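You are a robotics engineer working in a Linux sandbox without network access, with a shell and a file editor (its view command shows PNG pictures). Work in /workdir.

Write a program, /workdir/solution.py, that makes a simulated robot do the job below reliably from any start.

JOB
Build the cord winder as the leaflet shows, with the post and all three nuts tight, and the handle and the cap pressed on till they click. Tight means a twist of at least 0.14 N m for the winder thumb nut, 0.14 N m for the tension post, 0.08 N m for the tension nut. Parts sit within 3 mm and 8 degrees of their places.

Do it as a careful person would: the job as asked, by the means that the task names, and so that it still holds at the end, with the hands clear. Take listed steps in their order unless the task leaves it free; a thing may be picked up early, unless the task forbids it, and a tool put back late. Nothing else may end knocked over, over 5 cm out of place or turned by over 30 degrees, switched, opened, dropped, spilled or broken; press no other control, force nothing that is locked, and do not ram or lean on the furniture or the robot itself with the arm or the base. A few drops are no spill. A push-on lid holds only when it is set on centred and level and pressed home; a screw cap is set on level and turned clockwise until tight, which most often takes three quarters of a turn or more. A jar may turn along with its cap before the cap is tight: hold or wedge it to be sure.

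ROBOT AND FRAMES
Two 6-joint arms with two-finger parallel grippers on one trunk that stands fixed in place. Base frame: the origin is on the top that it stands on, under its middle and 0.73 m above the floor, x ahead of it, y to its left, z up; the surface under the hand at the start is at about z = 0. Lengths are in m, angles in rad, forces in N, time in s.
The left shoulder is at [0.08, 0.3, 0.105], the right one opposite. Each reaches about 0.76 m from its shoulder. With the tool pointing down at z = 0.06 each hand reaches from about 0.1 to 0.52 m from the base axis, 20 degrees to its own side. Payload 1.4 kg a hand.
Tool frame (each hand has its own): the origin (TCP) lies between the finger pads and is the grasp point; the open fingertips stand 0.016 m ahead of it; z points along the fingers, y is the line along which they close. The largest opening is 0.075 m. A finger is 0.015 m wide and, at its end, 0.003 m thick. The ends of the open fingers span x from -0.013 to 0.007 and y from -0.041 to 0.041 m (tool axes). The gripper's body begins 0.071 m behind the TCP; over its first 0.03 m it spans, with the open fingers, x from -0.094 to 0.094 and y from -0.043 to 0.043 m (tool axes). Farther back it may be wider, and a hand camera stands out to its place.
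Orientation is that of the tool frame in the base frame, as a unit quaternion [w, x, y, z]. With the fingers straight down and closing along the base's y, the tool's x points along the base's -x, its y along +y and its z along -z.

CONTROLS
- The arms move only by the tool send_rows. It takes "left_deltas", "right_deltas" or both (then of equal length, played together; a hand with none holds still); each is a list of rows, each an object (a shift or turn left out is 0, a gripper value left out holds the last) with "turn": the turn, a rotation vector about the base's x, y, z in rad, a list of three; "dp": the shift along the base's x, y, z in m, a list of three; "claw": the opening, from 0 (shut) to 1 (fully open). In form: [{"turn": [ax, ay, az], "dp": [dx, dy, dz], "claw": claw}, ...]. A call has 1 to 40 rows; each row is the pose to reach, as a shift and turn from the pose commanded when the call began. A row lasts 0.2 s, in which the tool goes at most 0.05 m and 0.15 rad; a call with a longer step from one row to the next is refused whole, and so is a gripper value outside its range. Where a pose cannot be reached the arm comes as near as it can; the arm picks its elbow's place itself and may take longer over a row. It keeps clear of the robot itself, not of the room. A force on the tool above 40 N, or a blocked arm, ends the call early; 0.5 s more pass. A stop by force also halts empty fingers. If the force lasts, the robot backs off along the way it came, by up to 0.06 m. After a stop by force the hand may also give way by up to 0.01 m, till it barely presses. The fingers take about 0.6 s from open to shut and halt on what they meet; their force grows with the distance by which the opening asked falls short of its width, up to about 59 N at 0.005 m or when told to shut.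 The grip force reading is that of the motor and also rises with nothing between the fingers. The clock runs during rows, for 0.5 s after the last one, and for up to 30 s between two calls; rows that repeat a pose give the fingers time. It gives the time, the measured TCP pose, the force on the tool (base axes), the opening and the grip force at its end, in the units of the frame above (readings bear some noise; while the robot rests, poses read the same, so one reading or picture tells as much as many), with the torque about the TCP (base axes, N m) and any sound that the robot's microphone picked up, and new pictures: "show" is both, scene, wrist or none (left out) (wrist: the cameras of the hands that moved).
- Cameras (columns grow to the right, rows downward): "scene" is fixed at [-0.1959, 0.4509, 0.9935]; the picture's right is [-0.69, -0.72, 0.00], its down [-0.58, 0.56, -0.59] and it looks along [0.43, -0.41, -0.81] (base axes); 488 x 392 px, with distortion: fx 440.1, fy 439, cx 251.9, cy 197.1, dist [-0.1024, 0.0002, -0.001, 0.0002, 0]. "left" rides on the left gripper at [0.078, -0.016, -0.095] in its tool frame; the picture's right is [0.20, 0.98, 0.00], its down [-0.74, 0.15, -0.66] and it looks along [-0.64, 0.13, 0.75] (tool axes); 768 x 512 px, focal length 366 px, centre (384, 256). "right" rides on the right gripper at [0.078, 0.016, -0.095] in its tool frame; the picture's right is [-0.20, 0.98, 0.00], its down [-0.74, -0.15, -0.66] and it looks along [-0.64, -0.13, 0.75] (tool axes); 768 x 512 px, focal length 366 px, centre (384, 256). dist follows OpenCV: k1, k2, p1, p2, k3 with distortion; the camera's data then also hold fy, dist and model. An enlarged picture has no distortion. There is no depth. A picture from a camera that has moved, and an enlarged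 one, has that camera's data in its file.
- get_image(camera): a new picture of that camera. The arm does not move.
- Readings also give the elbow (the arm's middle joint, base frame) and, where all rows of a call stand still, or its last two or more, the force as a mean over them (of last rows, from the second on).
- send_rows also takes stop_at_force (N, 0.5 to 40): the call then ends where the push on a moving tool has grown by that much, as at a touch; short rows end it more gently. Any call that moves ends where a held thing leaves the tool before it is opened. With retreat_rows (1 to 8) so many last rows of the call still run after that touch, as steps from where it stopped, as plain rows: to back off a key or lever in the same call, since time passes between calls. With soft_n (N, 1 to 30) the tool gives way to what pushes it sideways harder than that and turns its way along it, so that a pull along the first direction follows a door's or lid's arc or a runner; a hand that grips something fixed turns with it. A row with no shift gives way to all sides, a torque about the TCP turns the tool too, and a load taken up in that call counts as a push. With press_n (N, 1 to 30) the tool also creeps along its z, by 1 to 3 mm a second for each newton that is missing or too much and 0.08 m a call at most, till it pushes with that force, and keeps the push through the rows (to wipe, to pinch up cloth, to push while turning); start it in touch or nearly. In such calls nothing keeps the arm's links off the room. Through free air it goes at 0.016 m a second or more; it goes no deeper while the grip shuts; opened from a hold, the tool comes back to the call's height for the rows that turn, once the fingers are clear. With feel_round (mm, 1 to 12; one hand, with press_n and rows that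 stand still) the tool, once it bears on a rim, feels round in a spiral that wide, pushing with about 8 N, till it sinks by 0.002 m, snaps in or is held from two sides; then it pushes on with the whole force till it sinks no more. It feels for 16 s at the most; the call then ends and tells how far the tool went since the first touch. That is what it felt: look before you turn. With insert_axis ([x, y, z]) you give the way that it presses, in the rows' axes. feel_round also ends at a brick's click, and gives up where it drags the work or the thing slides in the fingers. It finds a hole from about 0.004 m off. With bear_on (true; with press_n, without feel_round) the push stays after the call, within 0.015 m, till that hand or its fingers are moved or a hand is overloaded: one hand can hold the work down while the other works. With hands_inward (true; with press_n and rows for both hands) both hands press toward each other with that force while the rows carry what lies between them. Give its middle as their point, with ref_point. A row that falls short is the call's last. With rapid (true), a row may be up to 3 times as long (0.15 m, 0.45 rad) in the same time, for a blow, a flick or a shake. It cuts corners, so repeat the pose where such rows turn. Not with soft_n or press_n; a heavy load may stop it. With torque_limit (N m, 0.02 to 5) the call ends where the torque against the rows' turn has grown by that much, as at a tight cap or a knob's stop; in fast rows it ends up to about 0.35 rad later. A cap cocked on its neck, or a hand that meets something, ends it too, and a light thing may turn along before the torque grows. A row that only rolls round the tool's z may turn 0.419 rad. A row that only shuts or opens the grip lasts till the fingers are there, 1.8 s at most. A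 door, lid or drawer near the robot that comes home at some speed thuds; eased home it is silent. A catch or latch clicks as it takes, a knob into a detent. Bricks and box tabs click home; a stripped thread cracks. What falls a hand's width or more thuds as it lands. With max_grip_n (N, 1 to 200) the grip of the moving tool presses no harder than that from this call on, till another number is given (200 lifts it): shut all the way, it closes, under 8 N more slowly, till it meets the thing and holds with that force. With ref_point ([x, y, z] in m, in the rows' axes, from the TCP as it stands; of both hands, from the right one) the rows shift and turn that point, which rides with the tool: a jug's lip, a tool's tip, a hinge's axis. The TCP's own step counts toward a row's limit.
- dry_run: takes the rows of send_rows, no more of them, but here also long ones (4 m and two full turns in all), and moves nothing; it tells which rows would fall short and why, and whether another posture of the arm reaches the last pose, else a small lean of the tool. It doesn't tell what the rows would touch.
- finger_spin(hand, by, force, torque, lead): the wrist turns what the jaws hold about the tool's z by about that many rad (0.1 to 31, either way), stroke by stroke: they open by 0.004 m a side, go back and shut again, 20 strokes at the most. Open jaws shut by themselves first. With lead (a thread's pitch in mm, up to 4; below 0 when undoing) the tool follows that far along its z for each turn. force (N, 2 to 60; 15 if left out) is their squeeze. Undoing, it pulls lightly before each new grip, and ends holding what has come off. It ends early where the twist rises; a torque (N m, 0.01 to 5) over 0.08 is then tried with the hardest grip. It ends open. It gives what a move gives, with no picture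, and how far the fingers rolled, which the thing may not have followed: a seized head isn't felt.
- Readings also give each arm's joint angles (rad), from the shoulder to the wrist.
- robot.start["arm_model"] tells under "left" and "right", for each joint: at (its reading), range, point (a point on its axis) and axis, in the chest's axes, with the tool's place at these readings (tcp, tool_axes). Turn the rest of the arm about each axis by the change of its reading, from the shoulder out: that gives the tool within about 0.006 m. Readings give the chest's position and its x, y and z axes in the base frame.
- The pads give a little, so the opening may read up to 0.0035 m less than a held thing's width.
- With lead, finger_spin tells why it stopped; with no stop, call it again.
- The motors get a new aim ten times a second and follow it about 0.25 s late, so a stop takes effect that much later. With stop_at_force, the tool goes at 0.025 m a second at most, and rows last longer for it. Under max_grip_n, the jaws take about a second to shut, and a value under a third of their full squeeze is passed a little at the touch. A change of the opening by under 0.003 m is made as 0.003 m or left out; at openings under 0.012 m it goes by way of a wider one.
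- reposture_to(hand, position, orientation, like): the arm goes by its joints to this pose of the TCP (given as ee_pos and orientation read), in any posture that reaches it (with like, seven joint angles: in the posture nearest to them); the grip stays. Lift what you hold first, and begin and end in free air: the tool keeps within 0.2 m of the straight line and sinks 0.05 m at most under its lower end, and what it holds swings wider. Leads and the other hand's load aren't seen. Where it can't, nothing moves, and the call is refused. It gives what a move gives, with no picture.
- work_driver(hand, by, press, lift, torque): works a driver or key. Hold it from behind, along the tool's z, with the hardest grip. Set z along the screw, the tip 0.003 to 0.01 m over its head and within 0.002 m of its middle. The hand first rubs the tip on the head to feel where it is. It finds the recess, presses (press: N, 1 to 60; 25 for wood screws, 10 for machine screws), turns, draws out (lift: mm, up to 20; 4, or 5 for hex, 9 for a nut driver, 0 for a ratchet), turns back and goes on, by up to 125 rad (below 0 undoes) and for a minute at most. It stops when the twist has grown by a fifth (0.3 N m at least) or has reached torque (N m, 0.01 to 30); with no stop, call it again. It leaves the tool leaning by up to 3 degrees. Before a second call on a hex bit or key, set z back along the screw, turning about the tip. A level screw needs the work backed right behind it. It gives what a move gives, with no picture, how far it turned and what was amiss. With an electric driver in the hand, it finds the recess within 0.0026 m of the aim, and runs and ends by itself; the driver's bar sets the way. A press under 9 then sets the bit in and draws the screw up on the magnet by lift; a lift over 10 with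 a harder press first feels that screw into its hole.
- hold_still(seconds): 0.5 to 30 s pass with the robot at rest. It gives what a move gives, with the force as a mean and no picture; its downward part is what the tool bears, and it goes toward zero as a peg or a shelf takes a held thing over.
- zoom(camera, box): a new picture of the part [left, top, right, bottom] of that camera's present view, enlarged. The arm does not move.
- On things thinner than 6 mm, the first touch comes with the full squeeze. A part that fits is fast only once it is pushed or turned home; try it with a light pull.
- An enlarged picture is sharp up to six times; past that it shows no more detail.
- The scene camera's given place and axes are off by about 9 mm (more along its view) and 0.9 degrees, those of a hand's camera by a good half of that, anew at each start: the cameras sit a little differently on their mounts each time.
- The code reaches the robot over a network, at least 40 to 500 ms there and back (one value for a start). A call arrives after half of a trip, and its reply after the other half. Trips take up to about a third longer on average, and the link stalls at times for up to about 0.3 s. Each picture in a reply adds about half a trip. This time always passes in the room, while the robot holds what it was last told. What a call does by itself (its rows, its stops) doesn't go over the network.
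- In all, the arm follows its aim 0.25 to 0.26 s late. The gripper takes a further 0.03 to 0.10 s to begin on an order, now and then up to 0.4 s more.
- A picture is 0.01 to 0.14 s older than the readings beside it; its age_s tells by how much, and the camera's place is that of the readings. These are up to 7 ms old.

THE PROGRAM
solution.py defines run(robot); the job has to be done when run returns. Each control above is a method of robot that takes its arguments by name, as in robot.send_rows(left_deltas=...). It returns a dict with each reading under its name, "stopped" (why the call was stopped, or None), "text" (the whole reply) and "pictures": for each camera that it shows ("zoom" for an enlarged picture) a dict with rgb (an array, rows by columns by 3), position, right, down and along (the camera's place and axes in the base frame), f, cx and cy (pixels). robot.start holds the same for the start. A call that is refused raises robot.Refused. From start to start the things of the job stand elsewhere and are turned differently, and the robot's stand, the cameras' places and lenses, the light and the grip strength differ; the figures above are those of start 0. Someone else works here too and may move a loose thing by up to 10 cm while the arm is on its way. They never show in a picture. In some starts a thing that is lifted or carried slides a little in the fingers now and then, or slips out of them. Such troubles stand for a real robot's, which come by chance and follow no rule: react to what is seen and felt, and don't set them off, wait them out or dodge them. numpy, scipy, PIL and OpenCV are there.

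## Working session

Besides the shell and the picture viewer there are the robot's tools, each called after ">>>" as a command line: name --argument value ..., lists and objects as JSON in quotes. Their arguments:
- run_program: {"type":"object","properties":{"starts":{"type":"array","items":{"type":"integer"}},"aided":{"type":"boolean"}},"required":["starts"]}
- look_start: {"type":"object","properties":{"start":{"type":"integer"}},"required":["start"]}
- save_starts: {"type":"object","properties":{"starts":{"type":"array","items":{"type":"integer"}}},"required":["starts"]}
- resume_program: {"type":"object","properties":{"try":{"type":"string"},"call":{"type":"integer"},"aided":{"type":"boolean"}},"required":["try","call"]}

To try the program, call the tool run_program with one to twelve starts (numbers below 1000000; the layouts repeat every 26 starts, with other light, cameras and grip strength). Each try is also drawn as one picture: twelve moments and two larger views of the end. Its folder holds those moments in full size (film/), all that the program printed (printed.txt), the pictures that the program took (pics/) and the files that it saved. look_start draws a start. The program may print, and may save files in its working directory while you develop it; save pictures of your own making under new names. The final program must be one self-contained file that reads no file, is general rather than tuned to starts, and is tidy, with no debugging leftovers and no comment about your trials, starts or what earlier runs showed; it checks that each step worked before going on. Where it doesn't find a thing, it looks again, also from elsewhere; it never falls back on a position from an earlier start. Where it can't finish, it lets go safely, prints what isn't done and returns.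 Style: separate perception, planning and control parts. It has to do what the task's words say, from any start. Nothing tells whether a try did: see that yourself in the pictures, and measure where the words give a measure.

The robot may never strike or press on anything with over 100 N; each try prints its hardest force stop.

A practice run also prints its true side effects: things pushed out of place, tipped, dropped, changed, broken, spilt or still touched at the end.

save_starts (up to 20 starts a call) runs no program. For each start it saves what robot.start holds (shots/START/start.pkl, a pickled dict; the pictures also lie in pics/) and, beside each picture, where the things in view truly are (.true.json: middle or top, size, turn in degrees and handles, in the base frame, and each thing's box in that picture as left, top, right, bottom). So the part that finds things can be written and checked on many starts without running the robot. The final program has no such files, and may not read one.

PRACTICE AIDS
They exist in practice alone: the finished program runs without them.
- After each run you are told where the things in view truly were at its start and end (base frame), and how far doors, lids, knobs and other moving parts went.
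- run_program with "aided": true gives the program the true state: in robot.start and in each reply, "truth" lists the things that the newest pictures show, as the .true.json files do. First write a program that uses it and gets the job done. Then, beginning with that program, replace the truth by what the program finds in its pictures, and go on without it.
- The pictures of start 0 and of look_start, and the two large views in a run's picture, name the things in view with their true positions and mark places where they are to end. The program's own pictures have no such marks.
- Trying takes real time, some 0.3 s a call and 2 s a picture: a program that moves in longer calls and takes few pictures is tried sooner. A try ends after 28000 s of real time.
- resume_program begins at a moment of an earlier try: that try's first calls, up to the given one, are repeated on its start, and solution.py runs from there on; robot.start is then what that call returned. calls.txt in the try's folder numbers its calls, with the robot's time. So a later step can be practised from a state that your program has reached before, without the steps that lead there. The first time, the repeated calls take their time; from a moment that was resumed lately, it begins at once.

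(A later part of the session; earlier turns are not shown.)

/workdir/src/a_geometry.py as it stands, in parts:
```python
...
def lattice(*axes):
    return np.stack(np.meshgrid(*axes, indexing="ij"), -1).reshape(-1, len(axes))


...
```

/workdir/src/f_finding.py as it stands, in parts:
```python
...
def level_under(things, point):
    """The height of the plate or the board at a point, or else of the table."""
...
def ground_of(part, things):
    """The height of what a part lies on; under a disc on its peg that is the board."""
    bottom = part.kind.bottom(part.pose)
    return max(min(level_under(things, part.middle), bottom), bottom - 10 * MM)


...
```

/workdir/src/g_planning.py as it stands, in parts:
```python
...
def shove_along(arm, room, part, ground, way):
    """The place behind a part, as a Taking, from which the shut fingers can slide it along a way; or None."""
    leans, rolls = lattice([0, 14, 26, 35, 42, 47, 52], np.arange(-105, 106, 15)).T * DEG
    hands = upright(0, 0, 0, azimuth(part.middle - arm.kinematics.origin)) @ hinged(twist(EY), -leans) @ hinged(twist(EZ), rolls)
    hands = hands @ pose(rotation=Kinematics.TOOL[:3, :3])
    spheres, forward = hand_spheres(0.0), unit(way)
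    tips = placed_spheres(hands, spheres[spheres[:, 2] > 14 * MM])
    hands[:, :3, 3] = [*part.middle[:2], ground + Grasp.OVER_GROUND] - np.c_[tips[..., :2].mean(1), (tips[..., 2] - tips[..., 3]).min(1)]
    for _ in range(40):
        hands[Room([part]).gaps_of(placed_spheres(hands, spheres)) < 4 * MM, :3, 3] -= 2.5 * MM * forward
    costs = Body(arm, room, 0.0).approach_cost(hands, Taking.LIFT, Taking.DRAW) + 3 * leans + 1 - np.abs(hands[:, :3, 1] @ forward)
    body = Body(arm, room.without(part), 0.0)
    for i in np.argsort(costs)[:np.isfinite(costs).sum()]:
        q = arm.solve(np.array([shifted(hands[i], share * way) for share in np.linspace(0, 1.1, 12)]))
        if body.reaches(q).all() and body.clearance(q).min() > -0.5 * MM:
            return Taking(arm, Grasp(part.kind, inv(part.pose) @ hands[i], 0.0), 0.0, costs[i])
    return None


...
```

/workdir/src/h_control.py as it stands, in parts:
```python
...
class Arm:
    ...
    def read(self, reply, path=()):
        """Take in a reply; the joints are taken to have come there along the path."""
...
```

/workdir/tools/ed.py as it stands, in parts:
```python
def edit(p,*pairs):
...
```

```bash
cd /workdir && sed -n 215,365p src/f_finding.py
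```

```text
    for rest in kind.rests:
        T = shifted(rest, point - apply(rest, kind.mesh.centre))
        raised = along_sight(view, T, point, BOARD_TOP * MM - kind.bottom(T))
        T = along_sight(view, T, point, level_under(things, apply(raised, kind.mesh.centre)) - kind.bottom(T))
        yield hinged(twist(EZ, apply(T, kind.mesh.centre)), turns_to_try(kind, T)) @ T
    for T in holders_near(things, kind, point, 20 * MM):
        yield [T]


def leaning_guesses(view, kind, point, things):
    """The same for a part that is propped up by something else."""
    for tilt in np.array([16, 32, 48, 70, 110, 132, 148, 164][:4 if kind.reversible else 8]) * DEG:
        T = pose(rotation=rot(tilt * EX))
        T = shifted(T, point - apply(T, kind.mesh.centre))
        T = along_sight(view, T, point, level_under(things, point) - kind.bottom(T))
        yield hinged(twist(EZ, apply(T, kind.mesh.centre)), full_circle(int(8 + 16 * np.sin(tilt)))) @ T


def at_rest(view, kind, T, things):
    """The resting pose that is next to T as the view sees it, or None."""
    down, middle = -T[2, :3], apply(T, kind.mesh.centre)
    holders = [H for H in holders_near(things, kind, middle, 7 * MM) if H[:3, 2] @ T[:3, 2] > 0.9]
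    rest = holders[0] if holders else min(kind.rests, key=lambda rest: kind.apart(down, -rest[2, :3]))
    if kind.apart(down, -rest[2, :3]) > 10 * DEG:
        return None
    face = -rest[2, :3]
    if not kind.sides:
        face = np.r_[unit(down[:2]) * np.linalg.norm(face[:2]), abs(face[2]) * np.sign(down[2]) if kind.reversible else face[2]]
    T = turned(T, swing_between(T[:3, :3] @ face, -EZ), middle)
    raised = along_sight(view, T, middle, BOARD_TOP * MM - kind.bottom(T))
    levels = [kind.bottom(rest)] if holders else [level_under(things, p) for p in (apply(raised, kind.mesh.centre), middle)]
    level = min(levels, key=lambda level: abs(level - kind.bottom(T)))
    return along_sight(view, T, middle, level - kind.bottom(T))


def sunk(kind, T, things):
    """How deep a part would be in the table, the plate or the board."""
    skin = apply(T, kind.skin[:, :3])
    fixtures = [thing for thing in things if thing.mesh in (PLATE, BOARD)]
    return -min([kind.bottom(T)] + [thing.mesh.distance(apply(inv(thing.pose), skin)).min() for thing in fixtures])


def bore_contrast(picture, kind, T):
    """How uneven the end that faces the camera looks, and how squarely it faces it."""
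    facing = -T[:3, 2] @ unit(T[:3, 3])
    spots = np.vstack([ring(radius, (facing > 0) * kind.height / MM, 16) for radius in (1, 2.2, 3.4, 5, 6)]) * MM
    lightness = np.log(sample(cv2.GaussianBlur(picture.rgb, (0, 0), 2), picture.project(apply(T, spots))).sum(-1) + 15.0)
    plane = np.c_[spots[:, :2], np.ones(len(spots))]
    return np.std(lightness - plane @ np.linalg.lstsq(plane, lightness, rcond=None)[0]), facing


def fit_part(view, picture, kind, T, things):
    """Fit a part near a pose in the world, resting on level ground unless the picture says otherwise."""
    back, R = inv(view.camera), view.camera[:3, :3].T
    others = hiding(view, things, apply(T, kind.mesh.centre), kind.mesh.size)
    fit = fit_closely(picture, kind.mesh, back @ T, back @ T, spread_of(8 * MM, 12 * DEG), others)
    fit.evidence -= 0.15 * abs(fit.evidence)
    found = view.camera @ fit.pose
    rest, depth = at_rest(view, kind, found, things), sunk(kind, found, things)
    sunken = depth > 2 * MM
    if rest is None and not sunken:
        return fit
    leeway = 12 * DEG if rest is None else 0.6 * DEG
    rest = along_sight(view, found, apply(found, kind.mesh.centre), depth) if rest is None else rest
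    spread = in_axes(R, spread_of([5 * MM, 5 * MM, 0.5 * MM], [leeway, leeway, 10 * DEG]))
    level = fit_closely(picture, kind.mesh, back @ rest, back @ rest, spread, others)
    level.evidence -= abs(level.evidence) * np.clip((abs(kind.bottom(view.camera @ level.pose) - kind.bottom(rest)) - 2 * MM) / (6 * MM), 0, 1)
    return level if sunken or level.evidence > fit.evidence else fit


def search_part(view, picture, kind, point, radius, things, guesses=resting_guesses):
    """The fits of a part within a radius of a point, the best first."""
    back, mesh = inv(view.camera), kind.mesh
    window = picture.around(mesh, apply(back, point), radius, mesh.pitches[0])
    others = hiding(view, things, point, mesh.size)
    pixels = int(radius * window.f / apply(back, point)[2])
    found = []
    for group in guesses(view, kind, point, things):
        slid = sorted((slide_search(window, mesh, back @ T, pixels, others) for T in group), key=lambda item: -item[0])
        rivals = [item for item in slid if item[1][:3, 2] @ slid[0][1][:3, 2] < 0]
        found += slid[:1 + (len(slid) > 8)] + rivals[:1]
    found.sort(key=lambda item: -item[0])
    fits = [fit_part(view, picture, kind, view.camera @ T, things) for score, T in found[:6] if score >= 0.6 * found[0][0]]
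    for fit in fits if kind.blind else ():
        contrast, facing = bore_contrast(picture, kind, fit.pose)
        if abs(facing) > 0.2 and (contrast > 0.06) != (facing < 0):
            fit.evidence -= 0.6 * abs(fit.evidence)
    return sorted(fits, key=lambda fit: -fit.evidence)


def refit_part(view, picture, part, radius, things, doubt):
    """Fit a part that should be within a radius of where it was, turned much as it was, and as high within a doubt."""
    back, mesh, R = inv(view.camera), part.mesh, view.camera[:3, :3].T
    window = picture.around(mesh, apply(back, part.middle), radius, mesh.pitches[0])
    pixels, others = int(radius * window.f / apply(back, part.middle)[2]), hiding(view, things, part.middle, mesh.size)
    fits = []
    for rise in (0, -2 * doubt, 2 * doubt):
        T = along_sight(view, part.pose, part.middle, rise)
        slid = slide_search(window, mesh, back @ T, pixels, others)[1]
        T = turned(slid, swing_between(slid[:3, 2], R @ T[:3, 2]), apply(slid, mesh.centre))
        fits.append(fit_closely(picture, mesh, T, T, in_axes(R, spread_of(6 * MM, [1.5 * DEG, 1.5 * DEG, 8 * DEG])), others))
    fit = max(fits, key=lambda fit: fit.support)
    seen = Thing(mesh, view.camera @ fit.pose, part.kind)
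    DEV.say('  refit sup %.2f' % fit.support, (seen.middle - part.middle) * 1e3, 'doubt %.1f' % (doubt * 1e3))  #DEV
    fit.pose = back @ with_depth_mended(view, seen, (part.middle - seen.middle)[2], doubt)
    return fit


def with_depth_mended(view, part, rise, doubt):
    """A part's pose, moved along the line of sight by the share of a rise, known within a doubt, that the view leaves open."""
    drop = (view.camera[:3, 3] - part.middle)[2]
    error = drop * 0.2 * MM / max(part.kind.waists[:, 0].max(), 0.5 * part.mesh.size)
    return along_sight(view, part.pose, part.middle, rise * error ** 2 / (error ** 2 + doubt ** 2))


def fit_seated(view, picture, kind, seat, things, rises=(0,), turns=None):
    """Fit a part that should be on the axis of its seat, about one of the rises over it, and turned in any way."""
    back = inv(view.camera)
    others = hiding(view, things, apply(seat, kind.mesh.centre), kind.mesh.size)
    spread = in_axes(back[:3, :3], spread_of([1.0 * MM, 1.0 * MM, 4 * MM], [1.5 * DEG, 1.5 * DEG, 6 * DEG]))
    if turns is None:
        turns = np.array([0, -6, 6, -12, 12]) * DEG if kind.sides else turns_to_try(kind, seat)
    guesses = [back @ shifted(T, rise * EZ) for T in spun(seat, turns) for rise in rises]
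    window = picture.around(kind.mesh, apply(back @ seat, kind.mesh.centre), 8 * MM + max(rises), kind.mesh.pitches[0])
    slid = sorted(((*slide_search(window, kind.mesh, T, 4, others), T) for T in guesses), key=lambda item: -item[0])
    fits = [fit_closely(picture, kind.mesh, T, pose(prior[:3, 3], T[:3, :3]), spread, others) for _, T, prior in slid[:3]]
    return max(fits, key=lambda fit: fit.support * min(fit.visible / 0.4, 1))


def fit_load(view, picture, kind, hand):
    """Fit a part between the fingers, given the pose that the hand should have in the part's frame."""
    to_camera = inv(view.arm.mount)

    def fit_near(prior, shift, turn):
        hinge = carry(prior[:3, 3] - apply(to_camera, Grasp.PAD))
        spread = hinge @ in_axes(to_camera[:3, :3], spread_of([shift, 0.3 * MM, shift], [0.5 * DEG, turn, 0.5 * DEG])) @ hinge.T
        spread += in_axes(prior[:3, :3], spread_of(0, [0, 0, 6 * DEG * (kind is not GUIDE)]))
        return fit_closely(picture, kind.mesh, prior, prior, spread, view.hand_parts)

    fit = fit_near(to_camera @ inv(hand), 1.2 * MM, 2 * DEG)
    window = picture.around(kind.mesh, apply(fit.pose, kind.mesh.centre), 14 * MM, kind.mesh.pitches[0])
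    slips = [to_camera @ shifted(turned(inv(hand), turn * DEG * EY, Grasp.PAD), [x * MM, 0, z * MM])
             for turn, x, z in lattice([-24, -16, -8, 0, 8, 16, 24], [-4, 0, 4], [0, 4])]
    pixels = max(4, int(1.8 * MM / kind.mesh.pitches[0]))
    _, T = max((slide(window, kind.mesh, T, pixels, view.hand_parts, 100) for T in slips), key=lambda item: item[0])
    slipped = fit_near(to_camera @ inv(Grasp.centred(inv(view.arm.mount @ T))), 3 * MM, 5 * DEG)
    return slipped if slipped.support > max(fit.support + 0.08, 0.32) else fit
```

```bash
cd /workdir && python - <<'E'
exec(open('/workdir/tools/ed.py').read())
edit('f_finding.py',("return max(min(level_under(things, part.middle), bottom), bottom - 10 * MM)","return max(min(level_under(things, part.middle), bottom), bottom - 10 * MM, 0.0)"))
edit('g_planning.py',("lattice([0, 14, 26, 35, 42, 47, 52], np.arange(-105, 106, 15))","lattice([0, 14, 26, 34, 38, 42, 46, 50, 54], np.arange(-105, 106, 15))"))
E
(timeout 550 python tools/t11.py 1 018_start58 > /tmp/a.txt 2>&1 &) ; timeout 550 python tools/t11.py 1 018_start62; sleep 5; cat /tmp/a.txt
```

```text
018_start62   drive flange (32s): inf None | aside tension spring R 37 | inf None | aside cord guide R 52 | inf None | shove drive flange R [-60.  60.   0.] 46.0 | 5.3 (R, 41)
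018_start58   reel pinion (5s): aside drive flange R 0 | aside crank handle L 78 | 4.5 (L, 32)
  thumb nut on the reel (2s): inf None | shove thumb nut R [-74. -42.   0.] 46.0 | 6.3 (R, 32)
  tension post (8s): 9.6 (R, 88) lay | 6.9 (R, 45)
```

```bash
cd /workdir && python -c "exec(open('/workdir/solution.py').read())" && rm -rf /tmp/src_020 && cp -r src /tmp/src_020 && df -h /workdir | tail -1 && du -sh runs | tail -1
```

```text
/dev/vda        252G  4.9G   77G   7% /
3.4G	runs
```

>>> run_program --starts '[78,79,80,81,82,83,84,85,86,87,88,90]' --aided true

```text
start 78: the program ran to its end; ended at 2165 s after 997 calls; force stops 0; side effects: none; picture: runs/020_start78/film.png
truly, at the start (base frame, m): crank wheel middle [0.36, 0.375, 0.031], turned 93.0 degrees; idler gear middle [0.113, 0.041, 0.01], turned -129.0 degrees; reel pinion middle [0.378, -0.035, 0.035], turned 163.0 degrees; drive flange middle [0.37, -0.268, 0.006], turned -70.0 degrees; reel core middle [0.147, -0.445, 0.022], turned 95.0 degrees; top flange middle [0.295, -0.6, 0.006], turned 131.0 degrees; tension disc middle [0.254, -0.345, 0.02], turned -90.0 degrees; tension disc middle [0.254, -0.41, 0.023], turned -90.0 degrees; tension spring middle [0.181, -0.513, 0.007], turned 142.0 degrees; cord guide middle [0.37, -0.472, 0.041], turned -90.0 degrees; winder thumb nut middle [0.236, -0.456, 0.019], turned -66.0 degrees; crank handle middle [0.137, 0.191, 0.009], turned -176.0 degrees; winder thumb nut middle [0.432, -0.392, 0.007], turned 179.0 degrees; tension post middle [0.192, -0.563, 0.009], turned -130.0 degrees; tension nut middle [0.19, -0.183, 0.007], turned 134.0 degrees; winder parts board middle [0.295, -0.398, 0.013], turned -90.0 degrees
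truly, at the end (base frame, m): crank wheel middle [0.281, -0.015, 0.047], turned -96.0 degrees; idler gear middle [0.28, -0.086, 0.026], turned 36.0 degrees; reel pinion middle [0.28, -0.126, 0.051], turned 164.0 degrees; drive flange middle [0.28, -0.127, 0.036], turned -15.0 degrees; reel core middle [0.28, -0.127, 0.058], turned 139.0 degrees; top flange middle [0.28, -0.126, 0.08], turned -110.0 degrees; tension disc middle [0.28, -0.188, 0.049], turned 180.0 degrees; tension disc middle [0.28, -0.188, 0.054], turned -30.0 degrees; tension spring middle [0.279, -0.188, 0.059], turned -99.0 degrees; cord guide middle [0.28, -0.232, 0.031], turned -90.0 degrees; winder thumb nut middle [0.28, -0.126, 0.094], turned -49.0 degrees; idler cap middle [0.28, -0.085, 0.042], turned -117.0 degrees; crank handle middle [0.285, 0.024, 0.072], turned 129.0 degrees; winder thumb nut middle [0.28, -0.025, 0.062], turned -165.0 degrees; tension post middle [0.28, -0.188, 0.041], turned -157.0 degrees; tension nut middle [0.28, -0.188, 0.073], turned -13.0 degrees
The cord winder is built.
cpu 199 mem 219

start 79: the program ran to its end; ended at 2105 s after 1031 calls; force stops 0; side effects: none; picture: runs/020_start79/film.png
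truly, at the start (base frame, m): crank wheel middle [0.102, -0.07, 0.031], turned 89.0 degrees; idler gear middle [0.333, 0.093, 0.01], turned 161.0 degrees; drive flange middle [0.312, 0.058, 0.013], turned -89.0 degrees; top flange middle [0.346, -0.311, 0.006], turned 0.0 degrees; tension disc middle [0.494, -0.276, 0.02], turned -45.0 degrees; tension disc middle [0.54, -0.322, 0.023], turned -45.0 degrees; tension spring middle [0.564, -0.107, 0.007], turned 134.0 degrees; cord guide middle [0.666, -0.284, 0.041], turned -45.0 degrees; winder thumb nut middle [0.442, -0.408, 0.007], turned 175.0 degrees; idler cap middle [0.155, 0.051, 0.006], turned -141.0 degrees; crank handle middle [0.188, 0.127, 0.009], turned -146.0 degrees; winder thumb nut middle [0.247, -0.227, 0.007], turned 170.0 degrees; tension post middle [0.695, -0.231, 0.009], turned -49.0 degrees; tension nut middle [0.679, -0.129, 0.007], turned -86.0 degrees; winder parts board middle [0.56, -0.285, 0.013], turned -45.0 degrees; cord winder leaflet middle [0.53, 0.126, 0.133], turned -45.0 degrees
truly, at the end (base frame, m): crank wheel middle [0.278, -0.026, 0.047], turned -37.0 degrees; idler gear middle [0.329, -0.074, 0.026], turned -28.0 degrees; reel pinion middle [0.357, -0.103, 0.051], turned 179.0 degrees; drive flange middle [0.357, -0.103, 0.036], turned -122.0 degrees; reel core middle [0.357, -0.103, 0.058], turned 44.0 degrees; top flange middle [0.357, -0.103, 0.08], turned 75.0 degrees; tension disc middle [0.402, -0.147, 0.049], turned -17.0 degrees; tension disc middle [0.402, -0.147, 0.054], turned -17.0 degrees; tension spring middle [0.402, -0.147, 0.059], turned 147.0 degrees; cord guide middle [0.433, -0.178, 0.031], turned -45.0 degrees; winder thumb nut middle [0.286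, -0.032, 0.062], turned -118.0 degrees; idler cap middle [0.329, -0.075, 0.042], turned -131.0 degrees; crank handle middle [0.247, -0.002, 0.072], turned 105.0 degrees; winder thumb nut middle [0.358, -0.103, 0.094], turned 81.0 degrees; tension post middle [0.402, -0.147, 0.041], turned -143.0 degrees; tension nut middle [0.402, -0.147, 0.073], turned -53.0 degrees
The cord winder is built.
cpu 213 mem 225

start 80: the program ran to its end; ended at 2193 s after 1012 calls; force stops 0; side effects: none; picture: runs/020_start80/film.png
truly, at the start (base frame, m): crank wheel middle [0.219, -0.128, 0.031], turned 126.0 degrees; idler gear middle [0.153, 0.041, 0.01], turned 90.0 degrees; reel pinion middle [0.249, 0.091, 0.035], turned -19.0 degrees; drive flange middle [0.316, -0.272, 0.006], turned -110.0 degrees; reel core middle [0.31, -0.174, 0.022], turned -77.0 degrees; top flange middle [0.357, -0.512, 0.006], turned 11.0 degrees; tension disc middle [0.494, -0.276, 0.02], turned -45.0 degrees; tension disc middle [0.54, -0.322, 0.023], turned -45.0 degrees; tension spring middle [0.41, -0.155, 0.021], turned -19.0 degrees; cord guide middle [0.666, -0.284, 0.041], turned -45.0 degrees; idler cap middle [0.1, -0.005, 0.006], turned -77.0 degrees; crank handle middle [0.085, -0.071, 0.009], turned -133.0 degrees; winder thumb nut middle [0.348, -0.332, 0.007], turned -28.0 degrees; tension post middle [0.714, -0.215, 0.009], turned -142.0 degrees; tension nut middle [0.532, -0.515, 0.007], turned 51.0 degrees; winder parts board middle [0.56, -0.285, 0.013], turned -45.0 degrees
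truly, at the end (base frame, m): crank wheel middle [0.279, -0.024, 0.047], turned -46.0 degrees; idler gear middle [0.329, -0.075, 0.026], turned 108.0 degrees; reel pinion middle [0.357, -0.103, 0.051], turned -44.0 degrees; drive flange middle [0.357, -0.103, 0.036], turned -162.0 degrees; reel core middle [0.356, -0.103, 0.058], turned -103.0 degrees; top flange middle [0.357, -0.103, 0.08], turned 134.0 degrees; tension disc middle [0.402, -0.147, 0.049], turned -12.0 degrees; tension disc middle [0.402, -0.147, 0.054], turned -14.0 degrees; tension spring middle [0.402, -0.147, 0.059], turned -41.0 degrees; cord guide middle [0.433, -0.178, 0.031], turned -44.0 degrees; winder thumb nut middle [0.286, -0.032, 0.062], turned 19.0 degrees; idler cap middle [0.329, -0.075, 0.042], turned -2.0 degrees; crank handle middle [0.252, 0.004, 0.072], turned 54.0 degrees; winder thumb nut middle [0.358, -0.103, 0.094], turned 31.0 degrees; tension post middle [0.402, -0.147, 0.041], turned -129.0 degrees; tension nut middle [0.402, -0.147, 0.073], turned 98.0 degrees
The cord winder is built.
cpu 198 mem 221

start 81: the program ran to its end; ended at 2963 s after 1376 calls; force stops 0; side effects: none; picture: runs/020_start81/film.png
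truly, at the start (base frame, m): crank wheel middle [0.103, 0.128, 0.031], turned 107.0 degrees; idler gear middle [0.173, -0.13, 0.01], turned 106.0 degrees; reel pinion middle [0.295, -0.032, 0.035], turned 18.0 degrees; drive flange middle [0.293, -0.38, 0.006], turned 142.0 degrees; reel core middle [0.504, -0.306, 0.022], turned 123.0 degrees; top flange middle [0.412, -0.577, 0.006], turned 71.0 degrees; tension disc middle [0.494, -0.418, 0.02], turned -45.0 degrees; tension disc middle [0.54, -0.464, 0.023], turned -45.0 degrees; cord guide middle [0.666, -0.426, 0.041], turned -45.0 degrees; winder thumb nut middle [0.168, -0.294, 0.007], turned -103.0 degrees; crank handle middle [0.16, -0.224, 0.009], turned -92.0 degrees; winder thumb nut middle [0.305, -0.3, 0.007], turned -148.0 degrees; tension post middle [0.454, -0.434, 0.021], turned -2.0 degrees; tension nut middle [0.635, -0.274, 0.007], turned 155.0 degrees; cord winder leaflet middle [0.528, -0.032, 0.133], turned -45.0 degrees; winder parts board middle [0.56, -0.426, 0.013], turned -45.0 degrees
truly, at the end (base frame, m): crank wheel middle [0.278, -0.167, 0.047], turned -39.0 degrees; idler gear middle [0.329, -0.216, 0.026], turned -133.0 degrees; reel pinion middle [0.358, -0.245, 0.051], turned -35.0 degrees; drive flange middle [0.358, -0.245, 0.036], turned 86.0 degrees; reel core middle [0.358, -0.244, 0.058], turned 135.0 degrees; top flange middle [0.358, -0.244, 0.08], turned 117.0 degrees; tension disc middle [0.401, -0.289, 0.049], turned -147.0 degrees; tension disc middle [0.402, -0.288, 0.054], turned 5.0 degrees; tension spring middle [0.401, -0.288, 0.059], turned -166.0 degrees; cord guide middle [0.432, -0.32, 0.031], turned 135.0 degrees; winder thumb nut middle [0.358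, -0.245, 0.094], turned 168.0 degrees; idler cap middle [0.329, -0.216, 0.042], turned 98.0 degrees; crank handle middle [0.248, -0.142, 0.072], turned 165.0 degrees; winder thumb nut middle [0.286, -0.173, 0.062], turned -112.0 degrees; tension post middle [0.402, -0.288, 0.041], turned -10.0 degrees; tension nut middle [0.402, -0.288, 0.073], turned 164.0 degrees
The cord winder is built.
cpu 725 mem 244

start 82: the program ran to its end; ended at 2566 s after 1280 calls; force stops 0; side effects: none; picture: runs/020_start82/film.png
truly, at the start (base frame, m): crank wheel middle [0.252, 0.383, 0.031], turned 65.0 degrees; idler gear middle [0.439, 0.475, 0.01], turned 138.0 degrees; reel pinion middle [0.137, 0.162, 0.035], turned -167.0 degrees; drive flange middle [0.25, 0.145, 0.021], turned 152.0 degrees; reel core middle [0.128, 0.082, 0.022], turned 178.0 degrees; top flange middle [0.257, -0.285, 0.006], turned 102.0 degrees; tension disc middle [0.254, -0.095, 0.02], turned -90.0 degrees; tension disc middle [0.254, -0.16, 0.023], turned -90.0 degrees; tension spring middle [0.424, -0.102, 0.007], turned 77.0 degrees; cord guide middle [0.37, -0.222, 0.041], turned -90.0 degrees; winder thumb nut middle [0.409, -0.021, 0.007], turned -179.0 degrees; idler cap middle [0.194, 0.22, 0.006], turned 131.0 degrees; crank handle middle [0.346, 0.441, 0.009], turned -169.0 degrees; winder thumb nut middle [0.111, -0.004, 0.007], turned -37.0 degrees; tension nut middle [0.121, -0.179, 0.007], turned 168.0 degrees; cord winder leaflet middle [0.545, 0.158, 0.133], turned -87.0 degrees
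truly, at the end (base frame, m): crank wheel middle [0.28, 0.235, 0.047], turned -89.0 degrees; idler gear middle [0.28, 0.165, 0.026], turned -84.0 degrees; reel pinion middle [0.28, 0.124, 0.051], turned 153.0 degrees; drive flange middle [0.28, 0.125, 0.036], turned -146.0 degrees; reel core middle [0.28, 0.125, 0.058], turned 168.0 degrees; top flange middle [0.28, 0.124, 0.08], turned -43.0 degrees; tension disc middle [0.28, 0.062, 0.049], turned 74.0 degrees; tension disc middle [0.28, 0.062, 0.054], turned -52.0 degrees; tension spring middle [0.28, 0.062, 0.059], turned 123.0 degrees; winder thumb nut middle [0.28, 0.225, 0.062], turned -149.0 degrees; idler cap middle [0.28, 0.165, 0.042], turned -61.0 degrees; crank handle middle [0.279, 0.275, 0.072], turned -121.0 degrees; winder thumb nut middle [0.28, 0.124, 0.094], turned -115.0 degrees; tension post middle [0.28, 0.062, 0.041], turned 154.0 degrees; tension nut middle [0.28, 0.062, 0.073], turned -15.0 degrees; winder parts board middle [0.294, -0.148, 0.013], turned -90.0 degrees
The cord winder is built.
cpu 235 mem 248

start 83: the program ran to its end; ended at 2144 s after 1050 calls; force stops 0; side effects: none; picture: runs/020_start83/film.png
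truly, at the start (base frame, m): crank wheel middle [0.508, 0.08, 0.031], turned -153.0 degrees; idler gear middle [0.093, -0.112, 0.01], turned -144.0 degrees; reel pinion middle [0.225, -0.123, 0.035], turned 146.0 degrees; drive flange middle [0.418, -0.695, 0.006], turned -14.0 degrees; reel core middle [0.5, -0.67, 0.022], turned 164.0 degrees; top flange middle [0.406, -0.446, 0.014], turned -125.0 degrees; tension disc middle [0.304, -0.495, 0.02], turned -90.0 degrees; tension disc middle [0.304, -0.56, 0.023], turned -90.0 degrees; cord guide middle [0.42, -0.622, 0.041], turned -90.0 degrees; winder thumb nut middle [0.41, -0.53, 0.019], turned 37.0 degrees; idler cap middle [0.189, 0.04, 0.006], turned -4.0 degrees; crank handle middle [0.291, -0.033, 0.009], turned 56.0 degrees; winder thumb nut middle [0.244, -0.493, 0.019], turned -133.0 degrees; tension post middle [0.326, -0.312, 0.023], turned 105.0 degrees; tension nut middle [0.338, -0.679, 0.007], turned -118.0 degrees; winder parts board middle [0.345, -0.548, 0.013], turned -90.0 degrees
truly, at the end (base frame, m): crank wheel middle [0.333, -0.165, 0.047], turned -107.0 degrees; idler gear middle [0.33, -0.236, 0.026], turned -38.0 degrees; reel pinion middle [0.33, -0.276, 0.051], turned 48.0 degrees; drive flange middle [0.33, -0.276, 0.036], turned -12.0 degrees; reel core middle [0.33, -0.275, 0.058], turned 163.0 degrees; top flange middle [0.33, -0.276, 0.08], turned 156.0 degrees; tension disc middle [0.33, -0.338, 0.049], turned -73.0 degrees; tension disc middle [0.33, -0.338, 0.054], turned -52.0 degrees; tension spring middle [0.33, -0.338, 0.059], turned 15.0 degrees; cord guide middle [0.33, -0.382, 0.031], turned -90.0 degrees; winder thumb nut middle [0.33, -0.175, 0.062],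 turned 97.0 degrees; idler cap middle [0.33, -0.235, 0.042], turned 136.0 degrees; crank handle middle [0.344, -0.128, 0.072], turned 144.0 degrees; winder thumb nut middle [0.33, -0.276, 0.094], turned -163.0 degrees; tension post middle [0.33, -0.338, 0.041], turned -139.0 degrees; tension nut middle [0.33, -0.338, 0.073], turned -69.0 degrees
The cord winder is built.
cpu 215 mem 224

start 84: the program ran to its end; ended at 3208 s after 1355 calls; force stops 0; side effects: none; picture: runs/020_start84/film.png
truly, at the start (base frame, m): crank wheel middle [0.058, 0.137, 0.031], turned 179.0 degrees; idler gear middle [0.163, 0.036, 0.01], turned 123.0 degrees; reel pinion middle [0.25, 0.203, 0.035], turned -5.0 degrees; drive flange middle [0.435, -0.124, 0.02], turned -148.0 degrees; top flange middle [0.641, -0.484, 0.006], turned -5.0 degrees; tension disc middle [0.494, -0.276, 0.02], turned -45.0 degrees; tension disc middle [0.54, -0.322, 0.023], turned -45.0 degrees; cord guide middle [0.666, -0.284, 0.041], turned -45.0 degrees; winder thumb nut middle [0.54, -0.474, 0.007], turned 80.0 degrees; idler cap middle [0.231, 0.104, 0.006], turned -1.0 degrees; crank handle middle [0.233, -0.066, 0.009], turned 154.0 degrees; winder thumb nut middle [0.689, -0.359, 0.007], turned -27.0 degrees; tension post middle [0.4, -0.251, 0.009], turned -157.0 degrees; tension nut middle [0.178, -0.191, 0.007], turned -156.0 degrees; winder parts board middle [0.56, -0.285, 0.013], turned -45.0 degrees; cord winder leaflet middle [0.526, 0.103, 0.133], turned -41.0 degrees
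truly, at the end (base frame, m): crank wheel middle [0.278, -0.025, 0.047], turned -40.0 degrees; idler gear middle [0.329, -0.074, 0.026], turned 140.0 degrees; reel pinion middle [0.358, -0.103, 0.051], turned -43.0 degrees; drive flange middle [0.358, -0.103, 0.036], turned -43.0 degrees; reel core middle [0.357, -0.103, 0.058], turned -6.0 degrees; top flange middle [0.358, -0.103, 0.08], turned 41.0 degrees; tension disc middle [0.402, -0.147, 0.049], turned -16.0 degrees; tension disc middle [0.401, -0.147, 0.054], turned 133.0 degrees; tension spring middle [0.401, -0.147, 0.059], turned -1.0 degrees; cord guide middle [0.433, -0.178, 0.031], turned -45.0 degrees; winder thumb nut middle [0.286, -0.032, 0.062], turned 170.0 degrees; idler cap middle [0.329, -0.075, 0.042], turned -45.0 degrees; crank handle middle [0.249, 0.0, 0.072], turned 164.0 degrees; winder thumb nut middle [0.358, -0.103, 0.094], turned 8.0 degrees; tension post middle [0.402, -0.147, 0.041], turned -86.0 degrees; tension nut middle [0.402, -0.147, 0.073], turned 9.0 degrees
The cord winder is built.
cpu 452 mem 244

start 85: the program ran to its end; ended at 1030 s after 453 calls; force stops 0; side effects: none; picture: runs/020_start85/film.png
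truly, at the start (base frame, m): crank wheel middle [0.446, -0.05, 0.031], turned -137.0 degrees; idler gear middle [0.161, 0.059, 0.01], turned -82.0 degrees; reel pinion middle [0.314, 0.075, 0.035], turned 172.0 degrees; drive flange middle [0.523, -0.459, 0.006], turned -98.0 degrees; reel core middle [0.569, -0.177, 0.022], turned 73.0 degrees; top flange middle [0.395, -0.249, 0.006], turned 95.0 degrees; tension disc middle [0.527, -0.292, 0.02], turned -53.0 degrees; tension disc middle [0.566, -0.344, 0.023], turned -53.0 degrees; tension spring middle [0.38, -0.327, 0.007], turned 138.0 degrees; cord guide middle [0.696, -0.323, 0.041], turned -53.0 degrees; winder thumb nut middle [0.491, -0.116, 0.007], turned 173.0 degrees; idler cap middle [0.266, 0.103, 0.006], turned -155.0 degrees; crank handle middle [0.119, 0.122, 0.009], turned -63.0 degrees; winder thumb nut middle [0.34, -0.299, 0.007], turned 158.0 degrees; tension post middle [0.391, -0.128, 0.023], turned 27.0 degrees; tension nut middle [0.266, -0.15, 0.007], turned -62.0 degrees
truly, at the end (base frame, m): crank wheel middle [0.28, -0.024, 0.047], turned -51.0 degrees; idler gear middle [0.329, -0.075, 0.026], turned -80.0 degrees; reel pinion middle [0.358, -0.103, 0.051], turned 148.0 degrees; drive flange middle [0.523, -0.459, 0.006], turned -98.0 degrees; reel core middle [0.569, -0.177, 0.022], turned 73.0 degrees; top flange middle [0.395, -0.249, 0.006], turned 95.0 degrees; tension disc middle [0.527, -0.292, 0.02], turned -53.0 degrees; tension disc middle [0.566, -0.344, 0.023], turned -53.0 degrees; tension spring middle [0.38, -0.327, 0.007], turned 138.0 degrees; cord guide middle [0.696, -0.323, 0.041], turned -53.0 degrees; winder thumb nut middle [0.491, -0.116, 0.007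], turned 173.0 degrees; idler cap middle [0.266, 0.103, 0.006], turned -155.0 degrees; crank handle middle [0.213, -0.042, 0.009], turned 28.0 degrees; winder thumb nut middle [0.34, -0.299, 0.007], turned 158.0 degrees; tension post middle [0.327, -0.398, 0.009], turned -31.0 degrees; tension nut middle [0.266, -0.15, 0.007], turned -62.0 degrees
Not done: crank handle, idler cap, thumb nut on the crank wheel, drive flange, reel core, top flange, thumb nut on the reel, tension post, lower tension disc, upper tension disc, tension spring, cord guide, tension nut
cpu 318 mem 245

start 86: the program ran to its end; ended at 2240 s after 1269 calls; force stops 0; side effects: none; picture: runs/020_start86/film.png
truly, at the start (base frame, m): crank wheel middle [0.196, 0.145, 0.031], turned -91.0 degrees; idler gear middle [0.443, 0.298, 0.01], turned 120.0 degrees; reel pinion middle [0.442, 0.171, 0.035], turned -73.0 degrees; drive flange middle [0.238, -0.147, 0.017], turned 169.0 degrees; reel core middle [0.367, 0.213, 0.036], turned 112.0 degrees; top flange middle [0.448, 0.093, 0.006], turned 120.0 degrees; tension disc middle [0.31, -0.18, 0.023], turned -99.0 degrees; cord guide middle [0.415, -0.26, 0.041], turned -99.0 degrees; winder thumb nut middle [0.154, -0.161, 0.007], turned 40.0 degrees; crank handle middle [0.358, 0.427, 0.009], turned -55.0 degrees; winder thumb nut middle [0.387, -0.312, 0.01], turned 165.0 degrees; tension post middle [0.434, -0.306, 0.009], turned -107.0 degrees; tension nut middle [0.112, 0.118, 0.007], turned -38.0 degrees; winder parts board middle [0.353, -0.174, 0.013], turned -99.0 degrees; cord cone middle [0.64, -0.295, 0.083], turned -90.0 degrees; cord winder leaflet middle [0.61, 0.132, 0.133], turned -88.0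 degrees
truly, at the end (base frame, m): crank wheel middle [0.33, 0.235, 0.047], turned -92.0 degrees; idler gear middle [0.33, 0.164, 0.026], turned -77.0 degrees; drive flange middle [0.33, 0.124, 0.036], turned -124.0 degrees; top flange middle [0.33, 0.124, 0.08], turned 104.0 degrees; tension disc middle [0.33, 0.062, 0.049], turned -84.0 degrees; tension disc middle [0.33, 0.062, 0.054], turned 82.0 degrees; tension spring middle [0.33, 0.062, 0.059], turned 44.0 degrees; cord guide middle [0.33, 0.018, 0.031], turned -90.0 degrees; winder thumb nut middle [0.33, 0.225, 0.062], turned -114.0 degrees; crank handle middle [0.332, 0.275, 0.072], turned 111.0 degrees; winder thumb nut middle [0.33, 0.124, 0.094], turned 106.0 degrees; tension post middle [0.33, 0.062, 0.041], turned 89.0 degrees; tension nut middle [0.33, 0.062, 0.073], turned -170.0 degrees; winder parts board middle [0.353, -0.174, 0.013], turned -99.0 degrees; cord winder leaflet middle [0.61, 0.132, 0.133], turned -88.0 degrees
The cord winder is built.
cpu 250 mem 232

start 87: the program ran to its end; ended at 2259 s after 1250 calls; force stops 0; side effects: none; picture: runs/020_start87/film.png
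truly, at the start (base frame, m): crank wheel middle [0.323, 0.26, 0.031], turned -113.0 degrees; idler gear middle [0.167, 0.113, 0.01], turned -22.0 degrees; reel pinion middle [0.108, -0.06, 0.035], turned -118.0 degrees; drive flange middle [0.167, -0.236, 0.006], turned -87.0 degrees; top flange middle [0.481, -0.416, 0.006], turned -31.0 degrees; tension disc middle [0.211, -0.384, 0.02], turned -95.0 degrees; tension disc middle [0.205, -0.449, 0.023], turned -95.0 degrees; cord guide middle [0.314, -0.521, 0.041], turned -95.0 degrees; winder thumb nut middle [0.263, -0.549, 0.007], turned -175.0 degrees; idler cap middle [0.277, 0.147, 0.006], turned 147.0 degrees; crank handle middle [0.329, 0.111, 0.009], turned 13.0 degrees; winder thumb nut middle [0.347, -0.092, 0.007], turned -128.0 degrees; tension post middle [0.356, -0.132, 0.009], turned 37.0 degrees; tension nut middle [0.281, -0.146, 0.021], turned -95.0 degrees; cord winder leaflet middle [0.551, -0.123, 0.133], turned -92.0 degrees; winder parts board middle [0.247, -0.44, 0.013], turned -95.0 degrees
truly, at the end (base frame, m): crank wheel middle [0.279, -0.015, 0.047], turned -87.0 degrees; idler gear middle [0.28, -0.085, 0.026], turned -68.0 degrees; reel pinion middle [0.28, -0.126, 0.051], turned -113.0 degrees; drive flange middle [0.279, -0.126, 0.036], turned -52.0 degrees; reel core middle [0.279, -0.126, 0.058], turned 93.0 degrees; top flange middle [0.28, -0.126, 0.08], turned -74.0 degrees; tension disc middle [0.28, -0.188, 0.049], turned 137.0 degrees; tension disc middle [0.28, -0.188, 0.054], turned -7.0 degrees; tension spring middle [0.281, -0.188, 0.059], turned -48.0 degrees; cord guide middle [0.28, -0.232, 0.031], turned -90.0 degrees; winder thumb nut middle [0.28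, -0.126, 0.094], turned -43.0 degrees; idler cap middle [0.28, -0.085, 0.042], turned -36.0 degrees; crank handle middle [0.277, 0.025, 0.072], turned -172.0 degrees; winder thumb nut middle [0.28, -0.025, 0.062], turned 143.0 degrees; tension post middle [0.28, -0.188, 0.041], turned -49.0 degrees; tension nut middle [0.28, -0.188, 0.073], turned 32.0 degrees
The cord winder is built.
cpu 226 mem 227

start 88: the program ran to its end; ended at 2644 s after 1218 calls; force stops 0; side effects: none; picture: runs/020_start88/film.png
truly, at the start (base frame, m): crank wheel middle [0.086, 0.109, 0.031], turned -11.0 degrees; idler gear middle [0.355, 0.036, 0.01], turned 64.0 degrees; reel pinion middle [-0.055, 0.158, 0.035], turned 80.0 degrees; drive flange middle [0.744, -0.226, 0.006], turned -50.0 degrees; reel core middle [0.484, -0.113, 0.022], turned 43.0 degrees; top flange middle [0.255, -0.189, 0.006], turned -12.0 degrees; tension disc middle [0.494, -0.276, 0.02], turned -45.0 degrees; tension disc middle [0.54, -0.322, 0.023], turned -45.0 degrees; cord guide middle [0.666, -0.284, 0.041], turned -45.0 degrees; winder thumb nut middle [0.383, -0.356, 0.007], turned -70.0 degrees; idler cap middle [0.094, -0.098, 0.006], turned -14.0 degrees; crank handle middle [0.175, -0.118, 0.009], turned 38.0 degrees; winder thumb nut middle [0.436, -0.091, 0.007], turned -124.0 degrees; tension post middle [0.451, -0.396, 0.009], turned -126.0 degrees; tension nut middle [0.509, -0.16, 0.007], turned -85.0 degrees; winder parts board middle [0.56, -0.285, 0.013], turned -45.0 degrees
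truly, at the end (base frame, m): crank wheel middle [0.278, -0.026, 0.047], turned -37.0 degrees; idler gear middle [0.329, -0.074, 0.026], turned 44.0 degrees; reel pinion middle [0.358, -0.103, 0.051], turned 88.0 degrees; drive flange middle [0.358, -0.104, 0.036], turned -28.0 degrees; reel core middle [0.358, -0.104, 0.058], turned 57.0 degrees; top flange middle [0.358, -0.104, 0.08], turned 165.0 degrees; tension disc middle [0.402, -0.147, 0.049], turned -16.0 degrees; tension disc middle [0.402, -0.147, 0.054], turned 133.0 degrees; tension spring middle [0.401, -0.148, 0.059], turned -28.0 degrees; cord guide middle [0.433, -0.178, 0.031], turned -45.0 degrees; winder thumb nut middle [0.358, -0.103, 0.094], turned -28.0 degrees; idler cap middle [0.329, -0.075, 0.042], turned 108.0 degrees; crank handle middle [0.247, -0.002, 0.072], turned 71.0 degrees; winder thumb nut middle [0.286, -0.032, 0.062], turned 144.0 degrees; tension post middle [0.402, -0.147, 0.041], turned -80.0 degrees; tension nut middle [0.402, -0.147, 0.073], turned -78.0 degrees
The cord winder is built.
cpu 406 mem 251

start 90: the program ran to its end; ended at 2405 s after 1033 calls; force stops 0; side effects: none; picture: runs/020_start90/film.png
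truly, at the start (base frame, m): crank wheel middle [0.241, 0.193, 0.031], turned -24.0 degrees; idler gear middle [0.123, -0.126, 0.01], turned -49.0 degrees; reel pinion middle [0.376, -0.056, 0.035], turned 116.0 degrees; drive flange middle [0.449, -0.35, 0.006], turned 79.0 degrees; reel core middle [0.337, -0.312, 0.036], turned 142.0 degrees; top flange middle [0.266, -0.398, 0.009], turned -119.0 degrees; tension disc middle [0.304, -0.495, 0.02], turned -90.0 degrees; tension disc middle [0.304, -0.56, 0.023], turned -90.0 degrees; cord guide middle [0.42, -0.622, 0.041], turned -90.0 degrees; winder thumb nut middle [0.419, -0.657, 0.007], turned 141.0 degrees; crank handle middle [0.552, 0.065, 0.009], turned -2.0 degrees; winder thumb nut middle [0.195, -0.538, 0.007], turned -179.0 degrees; tension post middle [0.333, -0.708, 0.009], turned -39.0 degrees; tension nut middle [0.563, -0.547, 0.007], turned -165.0 degrees; winder parts board middle [0.345, -0.548, 0.013], turned -90.0 degrees
truly, at the end (base frame, m): crank wheel middle [0.33, -0.165, 0.047], turned -89.0 degrees; idler gear middle [0.33, -0.236, 0.026], turned 45.0 degrees; drive flange middle [0.33, -0.275, 0.036], turned 86.0 degrees; reel core middle [0.329, -0.275, 0.058], turned 49.0 degrees; top flange middle [0.33, -0.276, 0.08], turned 163.0 degrees; tension disc middle [0.33, -0.338, 0.049], turned 102.0 degrees; tension disc middle [0.33, -0.338, 0.054], turned 149.0 degrees; tension spring middle [0.331, -0.339, 0.059], turned 4.0 degrees; cord guide middle [0.33, -0.382, 0.031], turned -90.0 degrees; winder thumb nut middle [0.33, -0.175, 0.062], turned -117.0 degrees; idler cap middle [0.33, -0.235, 0.042], turned 148.0 degrees; crank handle middle [0.329, -0.125, 0.072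], turned 152.0 degrees; winder thumb nut middle [0.33, -0.276, 0.094], turned -69.0 degrees; tension post middle [0.33, -0.338, 0.041], turned -136.0 degrees; tension nut middle [0.33, -0.338, 0.073], turned 162.0 degrees; winder parts board middle [0.345, -0.547, 0.013], turned -90.0 degrees
The cord winder is built.
cpu 216 mem 223
```

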